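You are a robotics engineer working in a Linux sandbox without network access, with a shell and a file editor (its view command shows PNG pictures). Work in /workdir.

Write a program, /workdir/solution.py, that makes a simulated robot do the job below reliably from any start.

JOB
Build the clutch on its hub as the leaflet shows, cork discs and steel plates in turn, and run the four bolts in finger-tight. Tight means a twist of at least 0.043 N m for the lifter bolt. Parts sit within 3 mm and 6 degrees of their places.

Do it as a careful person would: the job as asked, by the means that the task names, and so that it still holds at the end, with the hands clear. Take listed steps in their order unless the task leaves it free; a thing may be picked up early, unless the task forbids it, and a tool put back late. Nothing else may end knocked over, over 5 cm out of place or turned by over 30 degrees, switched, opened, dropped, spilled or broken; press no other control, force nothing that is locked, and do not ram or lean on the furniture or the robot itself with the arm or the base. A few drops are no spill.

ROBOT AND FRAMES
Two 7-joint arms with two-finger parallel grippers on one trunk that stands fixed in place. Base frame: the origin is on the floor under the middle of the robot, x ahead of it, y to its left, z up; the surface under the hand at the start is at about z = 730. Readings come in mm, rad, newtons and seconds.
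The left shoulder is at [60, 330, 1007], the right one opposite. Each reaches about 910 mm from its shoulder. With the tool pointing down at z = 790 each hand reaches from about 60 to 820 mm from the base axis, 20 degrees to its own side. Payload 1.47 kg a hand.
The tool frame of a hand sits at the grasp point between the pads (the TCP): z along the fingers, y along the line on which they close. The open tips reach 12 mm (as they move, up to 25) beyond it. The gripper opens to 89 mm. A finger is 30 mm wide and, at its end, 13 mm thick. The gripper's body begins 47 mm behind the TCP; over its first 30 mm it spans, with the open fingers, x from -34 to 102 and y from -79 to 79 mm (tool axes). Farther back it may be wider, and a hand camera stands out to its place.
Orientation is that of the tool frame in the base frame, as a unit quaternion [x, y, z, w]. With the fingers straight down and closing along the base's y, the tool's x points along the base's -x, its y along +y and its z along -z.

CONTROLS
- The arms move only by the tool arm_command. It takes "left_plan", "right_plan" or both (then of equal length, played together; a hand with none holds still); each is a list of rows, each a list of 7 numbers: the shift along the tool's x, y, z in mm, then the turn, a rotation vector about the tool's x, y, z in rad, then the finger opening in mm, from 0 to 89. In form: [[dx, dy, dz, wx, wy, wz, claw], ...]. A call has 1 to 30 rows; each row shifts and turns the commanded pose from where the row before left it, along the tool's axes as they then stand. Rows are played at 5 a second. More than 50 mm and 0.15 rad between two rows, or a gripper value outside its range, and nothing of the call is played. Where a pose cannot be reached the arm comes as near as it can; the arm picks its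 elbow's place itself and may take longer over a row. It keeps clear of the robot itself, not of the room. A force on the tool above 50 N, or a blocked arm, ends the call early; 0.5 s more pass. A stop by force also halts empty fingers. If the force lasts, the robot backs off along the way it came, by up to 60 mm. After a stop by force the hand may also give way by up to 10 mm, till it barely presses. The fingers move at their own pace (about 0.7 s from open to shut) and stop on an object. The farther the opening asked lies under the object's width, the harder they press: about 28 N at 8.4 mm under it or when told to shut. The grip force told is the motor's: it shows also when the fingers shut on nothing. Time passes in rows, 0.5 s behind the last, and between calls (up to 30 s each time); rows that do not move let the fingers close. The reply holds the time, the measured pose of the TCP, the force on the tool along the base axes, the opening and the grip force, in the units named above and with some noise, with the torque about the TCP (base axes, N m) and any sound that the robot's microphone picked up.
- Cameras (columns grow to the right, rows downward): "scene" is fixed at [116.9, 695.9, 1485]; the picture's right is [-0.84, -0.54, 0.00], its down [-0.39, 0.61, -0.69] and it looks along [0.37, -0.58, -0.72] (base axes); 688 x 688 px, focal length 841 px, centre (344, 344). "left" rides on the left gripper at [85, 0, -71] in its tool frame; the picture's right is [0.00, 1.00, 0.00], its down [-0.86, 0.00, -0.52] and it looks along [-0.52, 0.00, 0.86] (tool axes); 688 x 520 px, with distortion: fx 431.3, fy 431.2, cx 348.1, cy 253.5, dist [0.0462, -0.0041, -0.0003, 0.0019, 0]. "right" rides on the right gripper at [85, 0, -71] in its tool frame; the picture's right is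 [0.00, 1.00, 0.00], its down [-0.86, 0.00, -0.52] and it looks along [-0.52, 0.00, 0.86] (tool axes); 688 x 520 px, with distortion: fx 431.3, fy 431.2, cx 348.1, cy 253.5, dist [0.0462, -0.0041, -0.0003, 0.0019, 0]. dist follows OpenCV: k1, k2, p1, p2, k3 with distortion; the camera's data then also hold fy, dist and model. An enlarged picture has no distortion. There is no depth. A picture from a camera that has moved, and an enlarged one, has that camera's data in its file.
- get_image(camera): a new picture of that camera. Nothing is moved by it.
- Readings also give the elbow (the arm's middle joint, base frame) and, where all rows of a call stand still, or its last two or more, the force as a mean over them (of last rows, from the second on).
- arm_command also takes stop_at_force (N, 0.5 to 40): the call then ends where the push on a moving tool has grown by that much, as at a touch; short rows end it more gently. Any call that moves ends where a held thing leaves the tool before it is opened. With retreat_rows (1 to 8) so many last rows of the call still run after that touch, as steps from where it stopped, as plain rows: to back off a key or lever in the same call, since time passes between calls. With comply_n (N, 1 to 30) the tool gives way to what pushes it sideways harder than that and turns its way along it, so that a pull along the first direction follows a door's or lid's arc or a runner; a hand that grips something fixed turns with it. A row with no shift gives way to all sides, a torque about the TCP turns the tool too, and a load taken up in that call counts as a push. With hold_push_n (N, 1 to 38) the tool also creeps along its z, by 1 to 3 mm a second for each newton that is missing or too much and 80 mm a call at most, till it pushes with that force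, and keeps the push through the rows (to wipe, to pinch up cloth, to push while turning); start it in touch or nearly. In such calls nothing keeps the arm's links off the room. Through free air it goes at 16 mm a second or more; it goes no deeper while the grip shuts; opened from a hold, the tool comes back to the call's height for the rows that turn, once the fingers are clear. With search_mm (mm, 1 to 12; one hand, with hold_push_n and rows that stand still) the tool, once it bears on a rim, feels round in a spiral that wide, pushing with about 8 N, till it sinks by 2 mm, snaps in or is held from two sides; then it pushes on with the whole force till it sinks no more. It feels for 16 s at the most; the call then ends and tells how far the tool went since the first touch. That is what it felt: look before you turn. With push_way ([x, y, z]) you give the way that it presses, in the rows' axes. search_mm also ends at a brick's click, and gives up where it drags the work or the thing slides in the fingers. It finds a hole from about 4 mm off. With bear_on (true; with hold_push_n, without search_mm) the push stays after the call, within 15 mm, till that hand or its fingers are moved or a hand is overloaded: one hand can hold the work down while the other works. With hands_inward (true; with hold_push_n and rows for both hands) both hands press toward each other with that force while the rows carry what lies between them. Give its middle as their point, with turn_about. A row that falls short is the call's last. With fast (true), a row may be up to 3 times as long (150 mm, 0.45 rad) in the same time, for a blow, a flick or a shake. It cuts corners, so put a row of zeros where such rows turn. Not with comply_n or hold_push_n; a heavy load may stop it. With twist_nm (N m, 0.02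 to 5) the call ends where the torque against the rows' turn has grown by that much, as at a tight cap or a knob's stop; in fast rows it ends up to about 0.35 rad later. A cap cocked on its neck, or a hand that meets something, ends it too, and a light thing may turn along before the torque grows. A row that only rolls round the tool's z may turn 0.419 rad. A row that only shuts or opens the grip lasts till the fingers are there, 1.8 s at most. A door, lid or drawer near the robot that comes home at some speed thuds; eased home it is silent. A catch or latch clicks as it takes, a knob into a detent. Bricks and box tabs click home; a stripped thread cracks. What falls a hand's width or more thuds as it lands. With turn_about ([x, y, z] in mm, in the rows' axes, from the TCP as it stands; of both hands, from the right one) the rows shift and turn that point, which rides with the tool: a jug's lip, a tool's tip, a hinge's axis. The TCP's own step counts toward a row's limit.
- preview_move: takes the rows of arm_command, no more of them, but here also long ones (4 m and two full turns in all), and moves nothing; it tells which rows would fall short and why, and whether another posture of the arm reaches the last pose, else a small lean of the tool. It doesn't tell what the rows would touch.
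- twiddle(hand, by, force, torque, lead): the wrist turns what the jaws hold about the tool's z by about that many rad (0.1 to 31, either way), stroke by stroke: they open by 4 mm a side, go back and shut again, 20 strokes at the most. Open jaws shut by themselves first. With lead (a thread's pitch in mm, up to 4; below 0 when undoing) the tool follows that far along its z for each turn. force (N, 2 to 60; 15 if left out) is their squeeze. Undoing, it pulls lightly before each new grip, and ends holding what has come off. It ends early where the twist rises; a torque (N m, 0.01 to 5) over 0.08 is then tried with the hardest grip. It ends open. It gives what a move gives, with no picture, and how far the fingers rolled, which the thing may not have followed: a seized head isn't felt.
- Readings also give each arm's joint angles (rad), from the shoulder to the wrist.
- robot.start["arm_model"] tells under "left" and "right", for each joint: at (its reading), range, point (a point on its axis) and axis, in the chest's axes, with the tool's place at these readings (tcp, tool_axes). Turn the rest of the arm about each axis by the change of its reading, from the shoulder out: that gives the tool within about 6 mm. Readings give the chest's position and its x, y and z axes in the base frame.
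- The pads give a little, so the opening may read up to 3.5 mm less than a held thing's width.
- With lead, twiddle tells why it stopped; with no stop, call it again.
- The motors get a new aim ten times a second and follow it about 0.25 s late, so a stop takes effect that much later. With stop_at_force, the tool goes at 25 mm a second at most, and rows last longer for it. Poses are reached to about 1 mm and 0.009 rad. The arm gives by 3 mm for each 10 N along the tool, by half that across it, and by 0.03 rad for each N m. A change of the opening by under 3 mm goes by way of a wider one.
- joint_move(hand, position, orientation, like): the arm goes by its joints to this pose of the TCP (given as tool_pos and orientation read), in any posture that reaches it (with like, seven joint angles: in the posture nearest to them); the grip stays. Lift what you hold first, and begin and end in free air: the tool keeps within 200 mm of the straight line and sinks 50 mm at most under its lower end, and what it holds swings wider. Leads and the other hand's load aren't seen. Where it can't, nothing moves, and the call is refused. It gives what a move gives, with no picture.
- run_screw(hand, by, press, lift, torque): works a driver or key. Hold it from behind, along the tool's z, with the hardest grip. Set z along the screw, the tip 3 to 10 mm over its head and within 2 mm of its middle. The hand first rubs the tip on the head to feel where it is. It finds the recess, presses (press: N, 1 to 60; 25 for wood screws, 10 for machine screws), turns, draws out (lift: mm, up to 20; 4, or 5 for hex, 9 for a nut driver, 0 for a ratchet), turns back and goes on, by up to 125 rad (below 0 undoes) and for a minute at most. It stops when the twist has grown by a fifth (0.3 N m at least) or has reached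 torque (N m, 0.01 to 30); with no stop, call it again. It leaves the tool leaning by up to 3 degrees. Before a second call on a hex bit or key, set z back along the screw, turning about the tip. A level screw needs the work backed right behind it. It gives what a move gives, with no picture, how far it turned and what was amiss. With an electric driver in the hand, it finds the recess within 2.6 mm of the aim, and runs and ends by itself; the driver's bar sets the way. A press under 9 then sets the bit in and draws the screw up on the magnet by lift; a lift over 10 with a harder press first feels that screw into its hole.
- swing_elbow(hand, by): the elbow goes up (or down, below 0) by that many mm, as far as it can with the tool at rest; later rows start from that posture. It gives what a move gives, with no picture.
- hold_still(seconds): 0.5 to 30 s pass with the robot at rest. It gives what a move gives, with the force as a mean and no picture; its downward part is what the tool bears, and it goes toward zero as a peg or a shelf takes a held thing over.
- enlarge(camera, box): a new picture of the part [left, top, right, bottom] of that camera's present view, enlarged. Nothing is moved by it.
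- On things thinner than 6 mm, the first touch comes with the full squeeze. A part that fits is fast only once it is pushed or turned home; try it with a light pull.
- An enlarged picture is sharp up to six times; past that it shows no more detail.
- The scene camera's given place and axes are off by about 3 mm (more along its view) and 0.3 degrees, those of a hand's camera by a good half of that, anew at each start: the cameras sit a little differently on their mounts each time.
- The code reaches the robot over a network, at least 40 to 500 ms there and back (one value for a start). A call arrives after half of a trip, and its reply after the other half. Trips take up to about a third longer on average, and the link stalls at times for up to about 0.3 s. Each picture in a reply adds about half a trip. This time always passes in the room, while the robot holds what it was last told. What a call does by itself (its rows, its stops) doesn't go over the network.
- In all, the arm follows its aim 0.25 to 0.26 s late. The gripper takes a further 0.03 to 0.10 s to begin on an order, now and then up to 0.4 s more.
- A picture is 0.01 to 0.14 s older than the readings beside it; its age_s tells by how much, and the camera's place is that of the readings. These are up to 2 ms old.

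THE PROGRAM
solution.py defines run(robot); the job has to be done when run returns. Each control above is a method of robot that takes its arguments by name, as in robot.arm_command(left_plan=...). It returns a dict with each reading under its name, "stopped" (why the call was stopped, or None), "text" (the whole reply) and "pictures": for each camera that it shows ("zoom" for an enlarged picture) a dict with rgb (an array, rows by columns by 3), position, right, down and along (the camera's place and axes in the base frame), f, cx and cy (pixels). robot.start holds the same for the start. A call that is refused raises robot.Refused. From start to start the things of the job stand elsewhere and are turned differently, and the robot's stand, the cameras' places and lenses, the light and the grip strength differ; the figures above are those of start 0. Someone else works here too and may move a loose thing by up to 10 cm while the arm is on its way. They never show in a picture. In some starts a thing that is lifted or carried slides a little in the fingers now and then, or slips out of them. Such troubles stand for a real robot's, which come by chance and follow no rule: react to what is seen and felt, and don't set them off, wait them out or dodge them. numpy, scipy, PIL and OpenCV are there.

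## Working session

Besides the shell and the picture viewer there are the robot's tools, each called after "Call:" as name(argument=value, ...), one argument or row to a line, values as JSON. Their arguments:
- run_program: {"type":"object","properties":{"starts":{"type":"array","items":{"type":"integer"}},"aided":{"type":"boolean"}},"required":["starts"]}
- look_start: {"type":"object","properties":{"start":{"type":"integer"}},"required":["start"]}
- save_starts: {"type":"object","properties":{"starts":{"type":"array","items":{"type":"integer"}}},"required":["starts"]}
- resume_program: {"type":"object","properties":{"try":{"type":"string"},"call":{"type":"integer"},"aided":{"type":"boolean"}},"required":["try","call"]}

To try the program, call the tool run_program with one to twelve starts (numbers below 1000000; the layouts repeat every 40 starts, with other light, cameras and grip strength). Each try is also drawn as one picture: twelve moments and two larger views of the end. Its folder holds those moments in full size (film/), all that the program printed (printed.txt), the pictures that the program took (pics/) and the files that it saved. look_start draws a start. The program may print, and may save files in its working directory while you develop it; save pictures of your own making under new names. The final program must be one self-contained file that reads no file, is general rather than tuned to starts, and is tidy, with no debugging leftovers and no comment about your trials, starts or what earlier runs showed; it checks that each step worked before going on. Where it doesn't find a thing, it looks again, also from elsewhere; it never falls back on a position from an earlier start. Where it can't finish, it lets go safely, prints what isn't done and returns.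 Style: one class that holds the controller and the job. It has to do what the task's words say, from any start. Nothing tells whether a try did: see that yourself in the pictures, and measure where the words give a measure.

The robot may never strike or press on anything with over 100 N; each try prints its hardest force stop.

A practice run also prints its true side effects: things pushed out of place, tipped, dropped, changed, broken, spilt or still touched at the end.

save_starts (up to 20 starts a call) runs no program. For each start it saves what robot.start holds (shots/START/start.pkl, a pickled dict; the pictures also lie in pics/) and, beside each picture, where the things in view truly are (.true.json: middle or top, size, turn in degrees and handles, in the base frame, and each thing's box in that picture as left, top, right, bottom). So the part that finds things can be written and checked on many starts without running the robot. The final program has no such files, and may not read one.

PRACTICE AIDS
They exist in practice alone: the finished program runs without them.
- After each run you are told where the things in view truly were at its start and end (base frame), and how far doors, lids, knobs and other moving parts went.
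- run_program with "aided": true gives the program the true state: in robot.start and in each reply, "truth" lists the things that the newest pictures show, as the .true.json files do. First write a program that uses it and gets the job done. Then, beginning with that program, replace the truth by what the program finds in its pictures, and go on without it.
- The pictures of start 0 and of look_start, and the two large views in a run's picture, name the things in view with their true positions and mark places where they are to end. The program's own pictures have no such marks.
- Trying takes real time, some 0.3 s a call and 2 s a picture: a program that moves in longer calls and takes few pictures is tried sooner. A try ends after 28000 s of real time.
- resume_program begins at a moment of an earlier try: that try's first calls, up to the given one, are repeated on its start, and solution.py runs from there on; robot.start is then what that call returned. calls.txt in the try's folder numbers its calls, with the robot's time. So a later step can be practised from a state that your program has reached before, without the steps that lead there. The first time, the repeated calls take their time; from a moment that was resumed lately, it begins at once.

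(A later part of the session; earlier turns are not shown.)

```bash
cd /workdir; wc -l src/*.py dev/*.py; cat src/a_base.py src/b_shapes.py
```

```text
    98 src/a_base.py
   123 src/b_shapes.py
   246 src/c_fit.py
   118 src/d_hand.py
   143 src/e_room.py
   136 src/m_core.py
   131 src/n_travel.py
   229 src/p_handle.py
    10 dev/build.py
    16 dev/e1.py
    30 dev/e2.py
    13 dev/e3.py
    11 dev/e4.py
    52 dev/e5.py
    56 dev/e6.py
    32 dev/e7.py
    34 dev/e8.py
    20 dev/fake.py
    50 dev/hooks.py
    38 dev/lib.py
    21 dev/m_hub.py
    32 dev/m_noise.py
    25 dev/m_parts.py
    54 dev/meas.py
    12 dev/mont.py
     9 dev/q.py
     3 dev/show.py
    22 dev/t1.py
    15 dev/t2.py
     7 dev/t3.py
    41 dev/t4.py
    32 dev/t5.py
    15 dev/t6.py
     6 dev/t7.py
    29 dev/t8.py
    11 dev/t9.py
     7 dev/truth.py
    51 dev/x1.py
    27 dev/x2.py
    28 dev/x3.py
     6 dev/x4.py
    12 dev/x5.py
    39 dev/xlib.py
  2090 total
"""Builds a multi-plate clutch on its hub with two arms and their hand cameras.

Lengths are in mm, angles in radians unless a name or a docstring says degrees.
A pose is a pair (position, rotation matrix).
"""
from bisect import bisect
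from itertools import islice, product
from operator import attrgetter, itemgetter
from types import SimpleNamespace as Record

import cv2
import numpy as np
from scipy.spatial.distance import cdist
from scipy.spatial.transform import Rotation

HANDS = ("left", "right")
RINGS, SLIM = ("cork", "steel"), ("spring", "bolt")
UP = np.array([0.0, 0.0, 1.0])
FINGERS_DOWN = np.diag([-1.0, 1.0, -1.0])
TABLE = 730.0
RIB_TOP = TABLE + 13
LEVELS = (TABLE, TABLE + 6, RIB_TOP)
CRUISE = TABLE + 115
HOVER = 15.0


# ---------------------------------------------------------------- geometry

def unit(v):
    v = np.asarray(v, float)
    return v / np.maximum(np.linalg.norm(v, axis=-1, keepdims=True), 1e-9)


def norm(v):
    return np.linalg.norm(v, axis=-1)


def turn(vector):
    """Rotation matrix of a rotation vector."""
    return cv2.Rodrigues(np.array(vector, float))[0]


def turn_of(matrix):
    return Rotation.from_matrix(matrix).as_rotvec()


def about_x(degrees):
    return turn([np.radians(degrees), 0, 0])


def about_y(degrees):
    return turn([0, np.radians(degrees), 0])


def about_z(degrees):
    return turn([0, 0, np.radians(degrees)])


def swing(start, end):
    """The shortest rotation that takes one direction to another."""
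    axis = np.cross(unit(start), unit(end))
    if norm(axis) < 1e-9:
        axis = np.cross(unit(start), [0.6, 0.8, 0.0]) * 1e-8
    return turn(unit(axis * 1e6) * np.arctan2(norm(axis), unit(start) @ unit(end)))


def degrees_between(a, b):
    return np.degrees(np.arccos(np.clip(unit(a) @ unit(b), -1, 1)))


def wrap(value, period=360.0):
    return (value + period / 2) % period - period / 2


def heading(v):
    """Degrees from the x axis to a vector, seen from above."""
    return np.degrees(np.arctan2(v[1], v[0]))


def spoke(degrees):
    a = np.radians(degrees)
    return np.stack([np.cos(a), np.sin(a), 0 * a], -1)


def to_world(pose, points):
    return np.asarray(points, float) @ pose[1].T + pose[0]


def to_local(pose, points):
    return (np.asarray(points, float) - pose[0]) @ pose[1]


def compose(outer, inner):
    return to_world(outer, inner[0]), outer[1] @ inner[1]


def inverse(pose):
    return -pose[1].T @ pose[0], pose[1].T


# ------------------------------------------------------------------ shapes
# A shape has its origin under its middle and z along its axis. It is a set of
# edge points (place, tangent, normal of the wall, +1 for an upper edge or -1
# for a lower one, 1 if the edge looks the same at any turn about z) and a set
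# of tubes (x, y, inner radius, outer radius, bottom, top) that hide edges.

def arc(radius, degrees, centre=(0, 0), hole=False):
    """Points of a circle at the given angles, with the normals of its wall."""
    way = spoke(np.asarray(degrees, float).ravel())
    return way * radius + [*centre, 0], -way if hole else way


def circle(radius, count, centre=(0, 0), hole=False):
    return arc(radius, (np.arange(count) + 0.5) * 360 / count, centre, hole)


def repeated(points, normals, count, first=0.0):
    turns = [about_z(first + 360 / count * k) for k in range(count)]
    flat = [np.c_[np.array(a, float), np.zeros(len(a))] for a in (points, normals)]
    return tuple(np.vstack([a @ t.T for t in turns]) for a in flat)


def edge(contour, z, side=1, is_round=False):
    points, normals = contour
    tags = np.tile([side, is_round], (len(points), 1))
    return np.c_[points + z * UP, np.cross(UP, normals), normals, tags]


def wall(contour, bottom, top, is_round=False):
    return np.vstack([edge(contour, top, 1, is_round), edge(contour, bottom, -1, is_round)])


def shape(edges, tubes, period, flanks=()):
    tubes = np.array(tubes, float)
    return Record(edges=np.vstack(edges), tubes=tubes, period=period, flanks=flanks,
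                  radius=(norm(tubes[:, :2]) + tubes[:, 3]).max(), height=tubes[:, 5].max())


def twelfths(*offsets):
    return np.add.outer(np.arange(12) * 30.0, offsets)


def teeth(root, tip, width):
    """Tips and flanks of twelve square teeth."""
    way, half, middle = np.sign(tip - root), width / 2, (root + tip) / 2
    return repeated([(tip, -half / 2), (tip, half / 2), (middle, -half), (middle, half)],
                    [(way, 0), (way, 0), (0, -1), (0, 1)], 12)


def star_rim():
    half = np.array([(20.4, 5), (22.2, 9), (23.2, 14.3), (22.5, 18.7)])
    slant = spoke(np.array([-25.0, -21, 0, 22]))[:, :2]
    return repeated([(19, 0), *half, (21.1, 21.1), *half[:, ::-1]],
                    [(1, 0), *slant, (0.707, 0.707), *slant[:, ::-1]], 4)


def hub_shape():
    sides = ([(58.6, y) for y in range(-60, 61, 15)], [(x, 68.4) for x in range(-48, 49, 16)])
    edges = [wall(circle(51.8, 60), FLANGE_TOP - 4, FLANGE_TOP, True),
             edge(circle(36.1, 48), DRUM_TOP, 1, True),
             edge(circle(34.2, 48, hole=True), DRUM_TOP, 1, True),
             edge(repeated(sides[0], [(1, 0)] * len(sides[0]), 2), 0),
             edge(repeated(sides[1], [(0, 1)] * len(sides[1]), 2), 0)]
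    edges += [edge(circle(3.15, 12, p, hole=True), POST_TOP) for p in POSTS]
    posts = [(*p, 0, 5, 30, POST_TOP) for p in POSTS]
    tubes = [(0, 0, 0, 51.8, FLANGE_TOP - 4, FLANGE_TOP), (0, 0, 34.2, 36.1, FLANGE_TOP, DRUM_TOP),
             (0, 0, 34.2, 39, FLANGE_TOP, DRUM_TOP - 6), (0, 0, 0, 25, 0, FLANGE_TOP),
             *[(*screw, 0, 7.5, 0, 5.5) for screw in SCREWS]]
    return shape(edges, tubes + posts, 180, [(*p, 5, DRUM_TOP + 2, POST_TOP - 2) for p in POSTS])


def bolt_shape():
    corners = [[*(5.77 * spoke(angle) + z * UP), *UP, *spoke(angle + slant), 0, 0]
               for angle in np.arange(30.0, 360, 60) for z, slant in ((15.5, -25), (16.7, 25), (17.9, -25), (19.1, 25))]
    edges = [edge(circle(4.45, 16), 21, 1, True), wall(circle(7, 28), 13, 14.15, True),
             edge(circle(2.9, 10), 0.4, -1, True), corners,
             edge(repeated([(5, -1.73), (5, 0), (5, 1.73)], [(1, 0)] * 3, 6), 20.4)]
    return shape(edges, [(0, 0, 0, 3, 0, 13), (0, 0, 0, 7, 13, 14.15), (0, 0, 0, 5.2, 14.15, 20.4)], 60,
                 [(0, 0, 2.8, 1, 12)])


def coil(turns=5.5, end=0.9, rise=2.05, radius=6.8, low=1.08):
    """The middle of a spring's wire; the coils at its ends lie closer."""
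    along = np.linspace(0, turns, int(turns * 64))
    heights = np.interp(along, [0, end, turns - end, turns], [low, low + rise, 22 - low - rise, 22 - low])
    return radius * spoke(360 * along) + heights[:, None] * UP


COIL, WIRE = coil(), 1.06
POST = 14.85
POSTS = [(POST, POST), (-POST, -POST), (-POST, POST), (POST, -POST)]
SCREWS = list(product((-48, 48), (-58, 58)))
FLANGE, FLANGE_TOP, DRUM_TOP, POST_TOP = 51.8, 26.0, 51.8, 71.6
BASE_TOP, BOLT_SEAT = TABLE + 8, 60.8
SHAPES = {
    "hub": hub_shape(),
    "posts": shape([edge(circle(3.15, 24, p, hole=True), POST_TOP) for p in POSTS],
                   [(*p, 0, 5, 30, POST_TOP) for p in POSTS], 90),
    "cork": shape([edge(arc(50.7, twelfths(3.5, 11, 19, 26.5)), 3, 1, True),
                   edge(circle(40.7, 48, hole=True), 3, 1, True),
                   edge(circle(40.05, 48, hole=True), 2.1, 1, True),
                   edge(circle(40.05, 48, hole=True), 0.7, -1, True),
                   edge(teeth(52, 57, 11.2), 2.3)],
                  [(0, 0, 40.1, 51, 0, 3)], 30),
    "steel": shape([wall(circle(51.1, 72), 0, 2, True),
                    wall(arc(40.2, twelfths(8, 15, 22), hole=True), 0, 2, True),
                    edge(teeth(40.2, 37.3, 6.2), 2)],
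                   [(0, 0, 40.2, 51.1, 0, 2)], 30),
    "gold": shape([edge(circle(51.5, 60), 13.4, 1, True), edge(circle(52.9, 60), 12, 1, True),
                   edge(circle(52.9, 60), 1, -1, True),
                   edge(circle(29.7, 40, hole=True), 12.6, 1, True),
                   edge(circle(11.3, 20, hole=True), 3.4, 1, True),
                   *[edge(circle(5.5, 12, p, hole=True), 3.4) for p in POSTS]],
                  [(0, 0, 29.3, 53, 0, 12.4), (0, 0, 11.3, 30, 0, 3.4)], 90),
    "star": shape([wall(star_rim(), 0.4, 4.7),
                   edge(circle(10.45, 28), 7.5, 1, True), edge(circle(7, 20), 7.5, 1, True),
                   *[edge(circle(5.5, 12, p, hole=True), 5) for p in POSTS]],
                  [(0, 0, 5, 13, 0, 8), *[(*p, 5.5, 8.5, 0, 5) for p in POSTS]], 90),
    "spring": shape([wall(circle(6.85, 24), 1.8, 20.2, True)], [(0, 0, 5.7, 8, 0, 22)], 360),
    "bolt": bolt_shape(),
}
```

```bash
cd /workdir; cat src/c_fit.py src/d_hand.py
```

```text
# ------------------------------------------------------ pictures and fitting

def make_view(picture):
    """A picture without distortion, with the pose of its camera."""
    u, _, v = np.linalg.svd(np.array([picture["right"], picture["down"], picture["along"]]).T)
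    rgb = np.asarray(picture["rgb"])
    return Record(rgb=rgb, pose=(np.array(picture["position"], float), u @ v), focal=picture["f"],
                  centre=np.array([picture["cx"], picture["cy"]]) - 0.5, blurred={},
                  free=np.ones(rgb.shape[:2], np.uint8))


def project(view, points):
    local = to_local(view.pose, points)
    return view.centre + view.focal * local[..., :2] / np.maximum(local[..., 2:], 1.0)


def on_level(view, pixels, z):
    """Where the rays through these pixels meet the height z."""
    flat = (np.asarray(pixels, float) - view.centre) / view.focal
    rays = np.concatenate([flat, np.ones_like(flat[..., :1])], -1) @ view.pose[1].T
    return view.pose[0] + rays * ((z - view.pose[0][2]) / np.minimum(rays[..., 2], -1e-3))[..., None]


def sample(image, pixels, border=cv2.BORDER_REPLICATE):
    grid = np.asarray(pixels, np.float32)
    rows = grid.reshape(-1, grid.shape[-2] if grid.ndim > 2 else 1, 2)
    values = cv2.remap(image, rows, None, cv2.INTER_LINEAR, borderMode=border)
    return values.reshape(grid.shape[:-1] + image.shape[2:])


def in_sight(view, points):
    """Which points fall inside the picture and beside the fingers."""
    return sample(view.free, project(view, points), cv2.BORDER_CONSTANT) > 0


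def log_image(view, blur=0.8):
    if blur not in view.blurred:
        smooth = cv2.GaussianBlur(view.rgb.astype(np.float32), (0, 0), blur)
        view.blurred[blur] = np.log(smooth + 25)
    return view.blurred[blur]


def behind_tubes(points, eye, tubes, skin=0.3):
    """Which points the tubes hide from the eye; a negative skin fattens the tubes."""
    way = eye - points
    rise = np.where(abs(way[:, 2]) < 1e-6, 1e-6, way[:, 2])
    hidden = np.zeros(len(points), bool)
    for x, y, inner, outer, bottom, top in tubes:
        ends = np.sort([(bottom + skin - points[:, 2]) / rise, (top - skin - points[:, 2]) / rise], 0)
        first, last = np.clip(ends, 0, 1)
        start, flat = points[:, :2] - (x, y), way[:, :2]
        nearest = np.clip(-(start * flat).sum(1) / ((flat ** 2).sum(1) + 1e-9), first, last)
        near, *far = (norm(start + t[:, None] * flat) for t in (nearest, first, last))
        hidden |= (last > first) & (near < outer - skin) & (np.maximum(*far) > inner + skin)
    return hidden


def behind_things(points, view, things, skin=-0.8):
    hidden = np.zeros(len(points), bool)
    for thing in things:
        hidden |= behind_tubes(to_local(thing.pose, points), to_local(thing.pose, view.pose[0]),
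                               SHAPES[thing.kind].tubes, skin)
    return hidden


def spring_envelope(eye):
    """The outline of a spring at any twist: its end coils and the flanks between them."""
    ends = SHAPES["spring"].edges
    sight, sideways = unit(eye - ends[:, :3]), unit(np.cross(ends[:, 3:6], eye - ends[:, :3]))
    sideways *= WIRE * np.sign(sideways[:, 2:] * ends[:, 9:10] + 1e-9)
    facing = sight[:, 2] * ends[:, 9]
    rims = np.c_[ends[:, :3] + sideways, ends[:, 3:6]][(facing > 0) | ((sight * ends[:, 6:9]).sum(1) > 0)]
    bore = np.c_[ends[:, :3] - sideways, ends[:, 3:6]][facing > 0.45]
    flanks = flank_lines(eye, 0, 0, 7.85, 2, 20) if norm(unit(eye - 11 * UP)[:2]) > 0.3 else rims[:0]
    return np.vstack([rims, bore, flanks])


def spring_coils(eye):
    """Both sides of a spring's wire, where no other coil hides them."""
    middles, tangents = COIL[2::4], np.gradient(COIL, axis=0)[2::4]
    sideways = WIRE * unit(np.cross(tangents, eye - middles))
    points = np.vstack([middles + sideways, middles - sideways])
    sight = unit(eye - points)
    ahead = sight @ COIL.T - (sight * points).sum(1)[:, None]
    apart = (COIL ** 2).sum(1) - 2 * points @ COIL.T + (points ** 2).sum(1)[:, None] - ahead ** 2
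    hidden = ((apart < (0.95 * WIRE) ** 2) & (ahead > 0)).any(1)
    return np.c_[points, np.tile(unit(tangents), (2, 1))][~hidden]


def flank_lines(eye, x, y, radius, bottom, top):
    across = unit(np.cross(UP, eye - [x, y, 0])) * radius
    return np.array([[*(side * across + [x, y, z]), *UP] for side in (-1, 1)
                     for z in np.arange(bottom, top + 0.1, 1.5)])


def outline(view, kind, pose, covers=(), round_only=False):
    """Places and tangents of the edges of a shape that the view shows."""
    model = SHAPES[kind]
    eye = to_local(pose, view.pose[0])
    if kind == "spring":
        edges = spring_envelope(eye) if round_only else spring_coils(eye)
    else:
        edges = model.edges[model.edges[:, 10] > 0] if round_only else model.edges
        sight = unit(eye - edges[:, :3])
        edges = edges[(sight[:, 2] * edges[:, 9] > 0) | ((sight * edges[:, 6:9]).sum(1) > 0.1), :6]
        edges = np.vstack([edges] + [flank_lines(eye, *flank) for flank in model.flanks
                                     if abs(unit(eye - [*flank[:2], flank[4]])[2]) < 0.96])
        edges = edges[~behind_tubes(edges[:, :3], eye, model.tubes)]
    points, tangents = to_world(pose, edges[:, :3]), edges[:, 3:] @ pose[1].T
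    if not len(points):
        return points, tangents
    seen = in_sight(view, points) & ~behind_things(points, view, covers)
    return points[seen], tangents[seen]


def edge_frames(view, points, tangents, origin):
    """Pixels, their normals, and how far each moves along its normal as the pose changes."""
    pixels = project(view, points)
    along = unit(project(view, points + 0.1 * tangents) - pixels)
    normals = np.c_[along[:, 1], -along[:, 0]]
    depth = to_local(view.pose, points)[:, 2:]
    slope = np.c_[view.focal * normals, -((pixels - view.centre) * normals).sum(1)] / depth
    slope = slope @ view.pose[1].T
    return pixels, normals, np.c_[slope, np.cross(points - origin, slope)]


def edge_profiles(view, pixels, normals, reach, step):
    """Offsets along the normals, and the contrast found at each."""
    count = int(np.ceil(reach / step)) + 1
    offsets = np.arange(-count, count + 1) * step
    blur = 0.8 if step < 1.1 else 1.6 if step < 2.2 else 3.0
    values = sample(log_image(view, blur), pixels[:, None] + offsets[:, None] * normals[:, None])
    return offsets[1:-1], norm(values[:, 2:] - values[:, :-2]) * (blur + 0.5) / step


def edge_worth(contrast):
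    return contrast ** 2 / (contrast ** 2 + 0.15 ** 2)


def nearest_edges(view, pixels, normals, reach):
    """Offset of the best edge near each pixel, and how much it can be trusted."""
    step = max(0.5, reach / 8)
    offsets, contrast = edge_profiles(view, pixels, normals, reach * 1.3, step)
    before, here, after = contrast[:, :-2], contrast[:, 1:-1], contrast[:, 2:]
    peaks = here * (here >= before) * (here >= after)
    best = (np.sqrt(peaks) * np.exp(-(offsets[1:-1] / reach) ** 2)).argmax(1)
    rows = np.arange(len(best))
    before, here, after = before[rows, best], here[rows, best], after[rows, best]
    shift = np.clip(0.5 * (before - after) / (before - 2 * here + after - 1e-6), -0.5, 0.5)
    return offsets[1 + best] + shift * step, edge_worth(peaks[rows, best])


def moved(pose, change):
    return pose[0] + change[:3], turn(change[3:]) @ pose[1]


def change_between(start, end):
    return np.r_[end[0] - start[0], turn_of(end[1] @ start[1].T)]


def spread(across, upward, tilt, twist):
    """Covariance of a pose from deviations in mm and degrees."""
    return np.diag(np.r_[across, across, upward, np.radians([tilt, tilt, twist])] ** 2)


def pixels_per_mm(view, point):
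    return view.focal / max(to_local(view.pose, point)[2], 20.0)


def search_pose(view, kind, pose, doubt, covers, round_only):
    """Random search, coarse to fine, for the pose whose edges lie on the most contrast."""
    random = np.random.default_rng(0)
    root = np.linalg.cholesky(doubt)
    for scale in (1.0, 0.4, 0.15):
        points, tangents = outline(view, kind, pose, covers, round_only)
        if len(points) < 12:
            break
        pixels, normals, slopes = edge_frames(view, points, tangents, pose[0])
        slopes = slopes @ root * scale
        reach = min(3 * norm(slopes).max(), 120)
        if reach < 2.5:
            break
        step = max(0.7, reach / 22)
        offsets, contrast = edge_profiles(view, pixels, normals, reach, step)
        worth = edge_worth(contrast) + 0.25 * np.minimum(contrast, 1)
        worth[:, [0, -1]] = 0
        grid = np.mgrid[-3:3:41j, -3:3:41j].reshape(2, -1).T @ np.linalg.svd(slopes, False)[2][:2]
        trials, rows = np.vstack([grid, random.normal(size=(2000, 6))]), np.arange(len(points))
        for jitter in (0.3, 0.18, 0.1, 0.05, 0):
            columns = np.rint((trials @ slopes.T - offsets[0]) / step).astype(int)
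            scores = worth[rows, np.clip(columns, 0, len(offsets) - 1)].mean(1)
            elite = trials[np.argsort(0.004 * (trials ** 2).sum(1) - scores)[:25]]
            trials = np.vstack([elite, np.repeat(elite, 24, 0) + jitter * random.normal(size=(600, 6))])
        pose = moved(pose, root @ elite[0] * scale)
    return pose


def polish_pose(view, kind, pose, prior, doubt, covers, round_only=False):
    """Robust least squares on the nearest edges; gives pose, covariance and share of edges met."""
    weight = np.linalg.inv(doubt)
    fine = 0.5 + 0.12 * pixels_per_mm(view, pose[0])
    for reach in fine * np.array([3.0, 2.2, 1.6, 1.6]):
        points, tangents = outline(view, kind, pose, covers, round_only)
        if len(points) < 12:
            return pose, doubt, 0.0
        pixels, normals, slopes = edge_frames(view, points, tangents, pose[0])
        offsets, trust = nearest_edges(view, pixels, normals, reach)
        change, strayed = np.zeros(6), change_between(prior, pose)
        for _ in range(4):
            misses = offsets - slopes @ change
            weights = trust / (1 + (misses / (0.4 * reach)) ** 2) ** 2 / (1.5 * fine) ** 2
            system = slopes.T @ (slopes * weights[:, None]) + weight
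            change = np.linalg.solve(system, slopes.T @ (weights * offsets) - weight @ strayed)
        pose = moved(pose, change)
    met = trust * np.exp(-0.5 * (misses / fine) ** 2)
    return pose, np.linalg.inv(system), met.sum() / max(len(met), 30)


def best_twist(view, kind, pose, covers):
    """The turn about a shape's own axis at which its edges fit best."""
    period = SHAPES[kind].period
    reach = 1 + 0.6 * pixels_per_mm(view, pose[0])
    best = (-1.0, pose)
    for angle in np.arange(24) * period / 24 - period / 2:
        trial = (pose[0], pose[1] @ about_z(angle))
        points, tangents = outline(view, kind, trial, covers)
        if len(points) >= 12:
            offsets, trust = nearest_edges(view, *edge_frames(view, points, tangents, pose[0])[:2], reach)
            score = (trust * np.exp(-(offsets / reach) ** 2)).mean()
            if score > best[0]:
                best = (score, trial)
    return best[1]


def fit(view, kind, pose, doubt, covers=(), any_twist=False):
    """The thing of this kind that the view shows near a pose."""
    found = search_pose(view, kind, pose, doubt, covers, any_twist)
    if any_twist:
        found, rough, _ = polish_pose(view, kind, found, pose, doubt, covers, True)
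        twisted = best_twist(view, kind, found, covers)
        pose, found = (pose[0], pose[1] @ found[1].T @ twisted[1]), twisted
        found = search_pose(view, kind, found, 2 * rough + spread(0.4, 0.6, 1, 1), covers, False)
    found, doubt, score = polish_pose(view, kind, found, pose, doubt, covers)
    return Record(kind=kind, pose=found, doubt=doubt, score=score)


# ------------------------------------------------------------- hand and arm

CAMERA_WAY = unit([-0.5175, 0, 0.8557])
MOUNT = (np.array([85.0, 0, -71]), np.array([[0, 1, 0], np.cross(CAMERA_WAY, [0, 1, 0]), CAMERA_WAY]).T)
FRAME = np.array([688, 520])
LENS_FOCAL, LENS_CENTRE = 431.3, np.array([348.1, 253.5])
WIDE_OPEN = 89.0


def tip_reach(opening):
    """How far the finger tips stand beyond the tool's origin."""
    return np.sqrt(52.7 ** 2 - (opening / 2 - 9.5) ** 2) - 27.3


def hand_boxes(opening, shut=None):
    """Boxes (low corner, high corner) that the hand fills as it shuts; in its tool frame, fingers first."""
    shut = opening if shut is None else shut
    half, tip = opening / 2, max(tip_reach(opening), tip_reach(shut))
    finger = [((-16, shut / 2, tip - 41), (16, half + 7, tip)),
              ((-8, shut / 2 + 7, tip - 50), (8, half + 14, tip - 8)),
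              ((-16, half, -60), (16, half + 32, tip - 41)),
              ((-16, 0, -95), (16, 87, -43))]
    mirrored = [((x0, -y1, z0), (x1, -y0, z1)) for (x0, y0, z0), (x1, y1, z1) in finger]
    body = [((-38, -52, -160), (38, 52, -46)), ((30, -16, -102), (109, 16, -60)),
            ((-58, -25, -122), (-30, 25, -80)), ((-48, -48, -290), (48, 48, -160))]
    return np.array([box for pair in zip(finger, mirrored) for box in pair] + body, float)


def box_corners(boxes):
    return np.stack([boxes[..., corner, [0, 1, 2]] for corner in product((0, 1), repeat=3)], -2)


def finger_outline(opening):
    """Places and tangents of the fingers' outline as the hand camera sees it."""
    half, tip = opening / 2, tip_reach(opening)
    rows = []
    for side in (-1, 1):
        rows += [(x, side * half, tip - 1.2, 1, 0, 0) for x in np.arange(-10, 10.1, 1.5)]
        rows += [(-15, side * half, tip - z, 0, 0, 1) for z in np.arange(6, 26, 1.5)]
        rows += [(16, side * (half + 6.8), tip - z, 0, 0, 1) for z in np.arange(5, 17, 1.5)]
        rows += [(15.03, side * (half + y), tip - 1.38, 0, 1, 0) for y in np.arange(3, 6.1, 0.4)]
    rows = np.array(rows)
    return rows[:, :3], rows[:, 3:]


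def mount_from_fingers(views, opening):
    """The pose of a hand camera in its tool frame that puts the fingers where these views show them."""
    points, tangents = finger_outline(opening)
    shift = np.zeros(3)
    for search in (2.5, 0.5, 0):
        found = []
        for view in views:
            view.pose = (MOUNT[0] + shift, MOUNT[1])
            seen = in_sight(view, points)
            pixels, normals, slopes = edge_frames(view, points[seen], tangents[seen], 0)
            found.append((view, pixels, normals, -slopes[:, :3]))
        slopes = np.vstack([item[3] for item in found])
        if search:
            reach = 9 * search * norm(slopes).max() / 3
            profiles = [edge_profiles(*item[:3], reach, reach / 40) for item in found]
            offsets, worth = profiles[0][0], np.minimum(np.vstack([p[1] for p in profiles]), 1)
            trials = np.random.default_rng(0).normal(size=(20000, 3)) * search
            columns = np.rint((trials @ slopes.T - offsets[0]) / (reach / 40)).astype(int)
            scores = worth[np.arange(len(worth)), np.clip(columns, 0, len(offsets) - 1)].mean(1)
            shift = shift + trials[scores.argmax()]
        else:
            offsets, trust = np.hstack([nearest_edges(*item[:3], 4.0) for item in found])
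            shift = shift + np.linalg.lstsq(slopes * trust[:, None], offsets * trust, rcond=None)[0]
    return MOUNT[0] + shift, MOUNT[1]


def arm_chain(model, angles):
    """Points and axes of the joints, and the tool's pose, for these joint angles."""
    origin, axes = model.chest, np.eye(3)
    points, ways = [], []
    for way, point, angle in zip(model.axes, model.points, angles - model.at):
        points.append(axes @ point + origin)
        ways.append(axes @ way)
        step = turn(way * angle)
        origin, axes = origin + axes @ (point - step @ point), axes @ step
    return np.array(points), np.array(ways), compose((origin, axes), model.tool)


def arm_angles(model, pose, lean=0.0):
    """Joint angles for a tool pose with the elbow up and leaning inward by so many mm, or None."""
    wrist = pose[0] - 247 * pose[1][:, 2] - model.shoulder
    if norm(wrist) > 720:
        return None
    bearing = heading(wrist)
    inward = spoke(bearing + 90) * model.side
    angles = np.array([model.side * np.radians(bearing), 0.2, 0, 1.7, 0, 1.5, 0])
    left = arm_chain(model, angles)[2][1].T @ pose[1]
    angles[6] = model.side * np.arctan2(left[1, 0] - left[0, 1], left[0, 0] + left[1, 1])
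    for leaning in (False, True) if lean else (False,):
        for _ in range(30):
            points, ways, tool = arm_chain(model, angles)
            if leaning:
                row = np.r_[np.cross(ways[:3], points[3] - points[:3]) @ inward, 0, 0, 0, 0]
                off = lean - (points[3] - model.shoulder) @ inward
            else:
                row, off = np.eye(7)[2] * 200, -200 * angles[2]
            miss = np.r_[pose[0] - tool[0], 200 * turn_of(pose[1] @ tool[1].T), off]
            if norm(miss) < 0.05:
                break
            slopes = np.vstack([np.cross(ways, tool[0] - points).T, 200 * ways.T, row])
            step = np.linalg.solve(slopes.T @ slopes + 9 * np.eye(7), slopes.T @ miss)
            angles = angles + step * min(1, 0.4 / abs(step).max())
    angles[6] = wrap(angles[6], 2 * np.pi)
    inside = (angles > model.limits[:, 0] + 0.1) & (angles < model.limits[:, 1] - 0.1)
    return angles if norm(miss[:6]) < 0.3 and inside.all() and angles[3] > 0.6 else None


def forearm_edge(points, ways):
    """The least y of the right forearm, whose motor stands out sideways at the elbow."""
    along = unit(points[4] - points[3])
    return min((points[3] - 120 * ways[3])[1] - 32, (points[3] + 100 * along - 100 * ways[3])[1] - 45)
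```

```bash
cd /workdir; cat src/e_room.py src/m_core.py
```

```text
# ------------------------------------------------------------ room and grips
# Obstacles are rows of x, y, z and a radius.

def surface(model):
    """Points spread over a shape, a few mm apart."""
    points = [model.edges[:, :3]]
    for x, y, inner, outer, bottom, top in model.tubes:
        for radius in np.linspace(inner, outer, int((outer - inner) / 6) + 2):
            levels = int((top - bottom) / 6) + 2 if radius in (inner, outer) else 2
            ring = circle(radius, max(6, int(radius * 1.8)), (x, y))[0]
            points += [ring + z * UP for z in np.linspace(bottom, top, levels)]
    points = np.vstack(points)
    return points[np.unique(np.rint(points / [2, 2, 1]), axis=0, return_index=True)[1]]


SURFACES = {kind: surface(model) for kind, model in SHAPES.items()}


def skin(thing):
    return to_world(thing.pose, SURFACES[thing.kind])


def middle(thing):
    return to_world(thing.pose, UP * SHAPES[thing.kind].height / 2)


def balls(points, radius):
    return np.c_[points, np.full(len(points), radius)]


def box_gaps(boxes, points, radii):
    """For each box, how far the nearest ball is from it; below zero if one is inside."""
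    if not len(points):
        return np.full(len(boxes), 99.0)
    outside = np.maximum(boxes[:, None, 0] - points, points - boxes[:, None, 1])
    return (norm(np.maximum(outside, 0)) + np.minimum(outside.max(2), 0) - radii).min(1)


def ball_gap(first, second):
    if not len(first) or not len(second):
        return 99.0
    return (cdist(first[:, :3], second[:, :3]) - first[:, 3:] - second[:, 3]).min()


def arm_balls(points):
    """Balls that fill an arm from the elbow to the wrist."""
    return balls(np.vstack([np.linspace(points[3], points[4], 7), np.linspace(points[4], points[6], 3)[1:]]), 55)


def hand_axes(yaw, lean):
    """Tool axes; a positive lean raises the camera, and at yaw 180 the camera is ahead."""
    return about_z(yaw) @ about_y(lean) @ FINGERS_DOWN


def make_grip(thing, frame, yaw, lean, point, below, width, cost, across=None, play=7.0, squeeze=None, least=None):
    """A grip on a point, with the fingers reaching so far below it along the frame's z.

    The point lies so far across the pads from their middle; left out, it lies over their lowest corner.
    """
    axes, slant = frame @ hand_axes(yaw, lean), np.radians(abs(lean))
    if across is None:
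        across = np.sign(lean) * min(below / (2 * np.sin(slant) + 1e-9) - 16, 0)
        back = (below - (16 - abs(across)) * np.sin(slant)) / np.cos(slant)
    else:
        back = below * np.cos(slant)
    pose = (point - axes @ [across, 0, tip_reach(width) - back], axes)
    return Record(local=compose(inverse(thing.pose), pose), way=frame[:, 2], width=width, cost=cost,
                  opening=width + play, claw=0.0 if squeeze is None else width - squeeze,
                  point=to_local(thing.pose, point), below=below, least=below - 1.2 if least is None else least,
                  floored=False)


def lies_flat(thing):
    return degrees_between(thing.pose[1][:, 2], UP) < 1.6 and thing.pose[0][2] < RIB_TOP - 3


def rim_grips(thing):
    """Pinches across the rim of a disc or plate with the corners of the fingers."""
    rims = {"cork": [(0, 40.1, 57, 0), (15, 40.1, 51, 1)], "steel": [(15, 40.1, 51.1, 0), (0, 37.3, 51.1, 2)]}
    half, flat = SHAPES[thing.kind].height / 2, lies_flat(thing)
    for first, inner, outer, cost in rims[thing.kind]:
        for angle in range(first, 360, 30):
            point = to_world(thing.pose, spoke(float(angle)) * (inner + outer) / 2 + half * UP)
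            free = min(point[2] - half - level for level in (TABLE - 9, *LEVELS) if point[2] - half > level - 1.5)
            for side, lean, beyond in product((-90, 90), (45, 30), (0,) if flat else (2.2, 0.4)):
                penalty = (lean < 45) * (0.5 if beyond > 1 else 3) + (beyond < 1) * 4 + np.clip(3.5 - free, 0, 3.5)
                grip = make_grip(thing, thing.pose[1], angle + side, lean, point, half + beyond, outer - inner,
                                 cost + penalty, squeeze=6, least=half + (0.7 if beyond > 1 else -0.9))
                grip.floored = flat
                yield grip


def plate_grips(thing):
    """Pinches across the raised rim of the pressure plate."""
    for angle, side, (rank, lean) in product(range(0, 360, 15), (-90, 90), enumerate((30, 45))):
        point = to_world(thing.pose, spoke(float(angle)) * 41 + 9.5 * UP)
        yield make_grip(thing, thing.pose[1], angle + side, lean, point, 4.0, 23.7, rank, least=1.5)


def star_grips(thing):
    """Grips over two sides of the star plate, or over two opposite lobes."""
    point = to_world(thing.pose, 2.5 * UP)
    for yaw in range(0, 360, 90):
        yield make_grip(thing, thing.pose[1], yaw, 0, point, 2.0, 46.4, 0, play=8)
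        yield make_grip(thing, thing.pose[1], yaw + 45, 0, point, 2.0, 59.6, 1, play=8)
        yield make_grip(thing, thing.pose[1], yaw + 45, 30, point, 2.5, 59.6, 2, play=8)


def standing_grips(thing):
    """Grips on the upper end of a spring that stands, or on the flats of a bolt's head."""
    spring = thing.kind == "spring"
    frame, point = (np.eye(3), middle(thing) + 5 * UP) if spring else (thing.pose[1], to_world(thing.pose, 18.5 * UP))
    below, width = (7, 16) if spring else (3.5, 10.5)
    for yaw in range(0, 360, 15):
        askew = 0 if spring else abs(wrap(yaw - 30, 60)) / 15
        for lean, cost in ((30, 0), (15, 1), (42, 2), (0, 3)) if spring else ((15, 0), (0, 1), (30, 1), (42, 3)):
            yield make_grip(thing, frame, yaw, lean, point, below, width, cost + askew, play=9)
        for lean, across in ((0, -10), (0, 10), (-10, -10), (10, 10)):
            yield make_grip(thing, frame, yaw, lean, point, min(below, 4.5), width, 4 + askew, across, play=9)


def lying_grips(thing):
    """Grips from behind on a spring or bolt that lies, such that it can be stood on end."""
    axis = thing.pose[1][:, 2]
    if thing.kind == "spring":
        ends, width = [(middle(thing) + 4 * way, way) for way in (axis, -axis)], 16
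    else:
        ends, width = [(to_world(thing.pose, 13.6 * UP), axis)], 14
    for (point, way), (lean, cost) in product(ends, ((60, 0), (52, 1), (45, 2.5), (-28, 4), (35, 5))):
        yield make_grip(thing, np.eye(3), heading(way) + 180 * (lean < 0), lean, point, 5, width, cost, play=9, least=3)


def stands(thing):
    return abs(thing.pose[1][2, 2]) > 0.8


def grips_on(thing):
    if thing.kind == "bolt" and thing.pose[1][2, 2] < -0.8:
        return []
    makers = {"cork": rim_grips, "steel": rim_grips, "gold": plate_grips, "star": star_grips}
    return list(makers.get(thing.kind, standing_grips if stands(thing) else lying_grips)(thing))


# ------------------------------------------------------------------ the job

class Clutch:
    """Drives the robot and builds the clutch."""

    def __init__(self, robot):
        self.robot = robot
        self.state = dict(robot.start)
        self.arms = {hand: self.read_arm(hand) for hand in HANDS}
        self.aim = {hand: self.measured(hand) for hand in HANDS}
        self.claw = {hand: self.opening(hand) for hand in HANDS}
        self.mount = {hand: MOUNT for hand in HANDS}
        self.bench_edge = -487.0
        self.leaflet = np.zeros((0, 4))
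        self.hub = None
        self.loose, self.built = [], []
        self.load = dict.fromkeys(HANDS)

    # -------------------------------------------------------------- readings

    def read_arm(self, hand):
        model = self.state["arm_model"][hand]
        chest, points = np.array(self.state["chest position"], float), np.array(model["point"], float)
        return Record(chest=chest, points=points, axes=unit(model["axis"]), at=np.array(model["at"]),
                      limits=np.array(model["range"]), shoulder=chest + points[0],
                      tool=(np.array(model["tcp"]), np.array(model["tool_axes"]).T),
                      side=1 if hand == "right" else -1)

    def call(self, control, **arguments):
        reply = getattr(self.robot, control)(**arguments)
        self.state.update(reply)
        return reply

    def measured(self, hand):
        return (np.array(self.state[hand + "_tool_pos"], float),
                Rotation.from_quat(self.state[hand + "_orientation"]).as_matrix())

    def opening(self, hand):
        return float(np.clip(self.state[hand + "_opening"], 0, WIDE_OPEN))

    def tool(self, hand):
        """Best guess of the tool's pose: the reading and the aim each err by about as much."""
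        change = change_between(self.aim[hand], self.measured(hand))
        return moved(self.aim[hand], change * (0.55 if norm(change[:3]) < 3 else 1))

    # ---------------------------------------------------------------- motion

    def play(self, hand, rows, **options):
        """Plays rows; tells whether they ran to their end."""
        rows = [[float(value) for value in row] for row in rows]
        reply = self.call("arm_command", **{hand + "_plan": rows}, **options)
        for row in rows:
            self.aim[hand] = compose(self.aim[hand], (row[:3], turn(row[3:6])))
        gave_way = "hold_push_n" in options or "comply_n" in options
        if reply["stopped"] or gave_way or norm(self.aim[hand][0] - self.measured(hand)[0]) > 8:
            self.aim[hand] = self.measured(hand)
        return not reply["stopped"]

    def slide(self, hand, pose, step=20.0, **options):
        """Moves the tool along a straight line, so many mm a row."""
        start = self.aim[hand]
        change = change_between(start, pose)
        count = int(max(1, np.ceil(norm(change[:3]) / step), np.ceil(norm(change[3:]) / 0.12)))
        poses = [moved(start, change * k / count) for k in range(count + 1)]
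        steps = [compose(inverse(a), b) for a, b in zip(poses, poses[1:])]
        rows = [[*shift, *turn_of(axes), self.claw[hand]] for shift, axes in steps]
        return all(self.play(hand, rows[k:k + 30], **options) for k in range(0, count, 30))

    def shift(self, hand, offset, step=20.0, **options):
        return self.slide(hand, (self.aim[hand][0] + offset, self.aim[hand][1]), step, **options)

    def set_claw(self, hand, opening, rows=1):
        self.claw[hand] = float(np.clip(opening, 0, WIDE_OPEN))
        self.play(hand, [[0, 0, 0, 0, 0, 0, self.claw[hand]]] * rows)

    def press(self, hand, force, way=-UP, rows=5, **options):
        """Creeps on along a way until the tool pushes with a force."""
        self.play(hand, [[0, 0, 0, 0, 0, 0, self.claw[hand]]] * rows, hold_push_n=force,
                  push_way=(way @ self.aim[hand][1]).tolist(), **options)

    def posture(self, hand, pose):
        """Joint angles that reach a pose and keep the arm off the wall, or None."""
        for lean in (0, 25, 50, 80):
            angles = arm_angles(self.arms[hand], pose, lean)
            if angles is None or hand == "left":
                return angles
            if forearm_edge(*arm_chain(self.arms[hand], angles)[:2]) > self.bench_edge:
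                return angles
        return None

    def swing_to(self, hand, pose, angles, splits=3):
        """A move by the joints, split up if it is refused; tells whether it got there."""
        try:
            reply = self.call("joint_move", hand=hand, position=pose[0].tolist(), like=angles.tolist(),
                              orientation=Rotation.from_matrix(pose[1]).as_quat().tolist())
        except self.robot.Refused as refusal:
            log('REFUSED', refusal)  #D
            between = 0.6 * self.joints(hand) + 0.4 * angles
            return (splits > 0 and self.swing_to(hand, arm_chain(self.arms[hand], between)[2], between, splits - 1)
                    and self.swing_to(hand, pose, angles, splits - 1))
        arrived = not reply["stopped"] and norm(self.measured(hand)[0] - pose[0]) < 6
        self.aim[hand] = pose if arrived else self.measured(hand)
        return arrived

    # -------------------------------------------------------------- pictures

    def picture(self, hand, box=(0, 0, *FRAME)):
        reply = self.call("enlarge", camera=hand, box=[int(side) for side in box])
        view = make_view(reply["pictures"]["zoom"])
        view.hand, view.tool = hand, self.tool(hand)
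        view.pose = compose(view.tool, self.mount[hand])
        return view

    def look(self, hand, points=None, margin=8.0):
        """A picture, enlarged to these points and a margin in mm, with the fingers masked out."""
        box = (0, 0, *FRAME)
        if points is not None:
            local = to_local(compose(self.tool(hand), self.mount[hand]), np.atleast_2d(points))
            depth = np.maximum(local[:, 2:], 30)
            pixels, pad = LENS_CENTRE + LENS_FOCAL * local[:, :2] / depth, LENS_FOCAL * margin / depth
            low, high = (np.clip(corner, 0, FRAME) for corner in ((pixels - pad).min(0), (pixels + pad).max(0)))
            size = FRAME * min(1, max(*((high - low) / FRAME), 0.17))
            corner = np.clip((low + high - size) / 2, 0, FRAME - size)
            box = (*corner, *(corner + size))
        view = self.picture(hand, box)
        for block in hand_boxes(self.opening(hand))[:6]:
            corners = project(view, to_world(view.tool, box_corners(block + [[-0.5], [0.5]])))
            cv2.fillConvexPoly(view.free, cv2.convexHull(np.rint(corners).astype(np.int32)), 0)
        return view

    def calibrate(self, hand):
        """Finds where the camera really sits on its hand, from the open fingers in its picture."""
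        views = [self.picture(hand, (left, 248, left + 360, 520)) for left in (0, 328)]
        self.mount[hand] = mount_from_fingers(views, WIDE_OPEN - 0.1)
```

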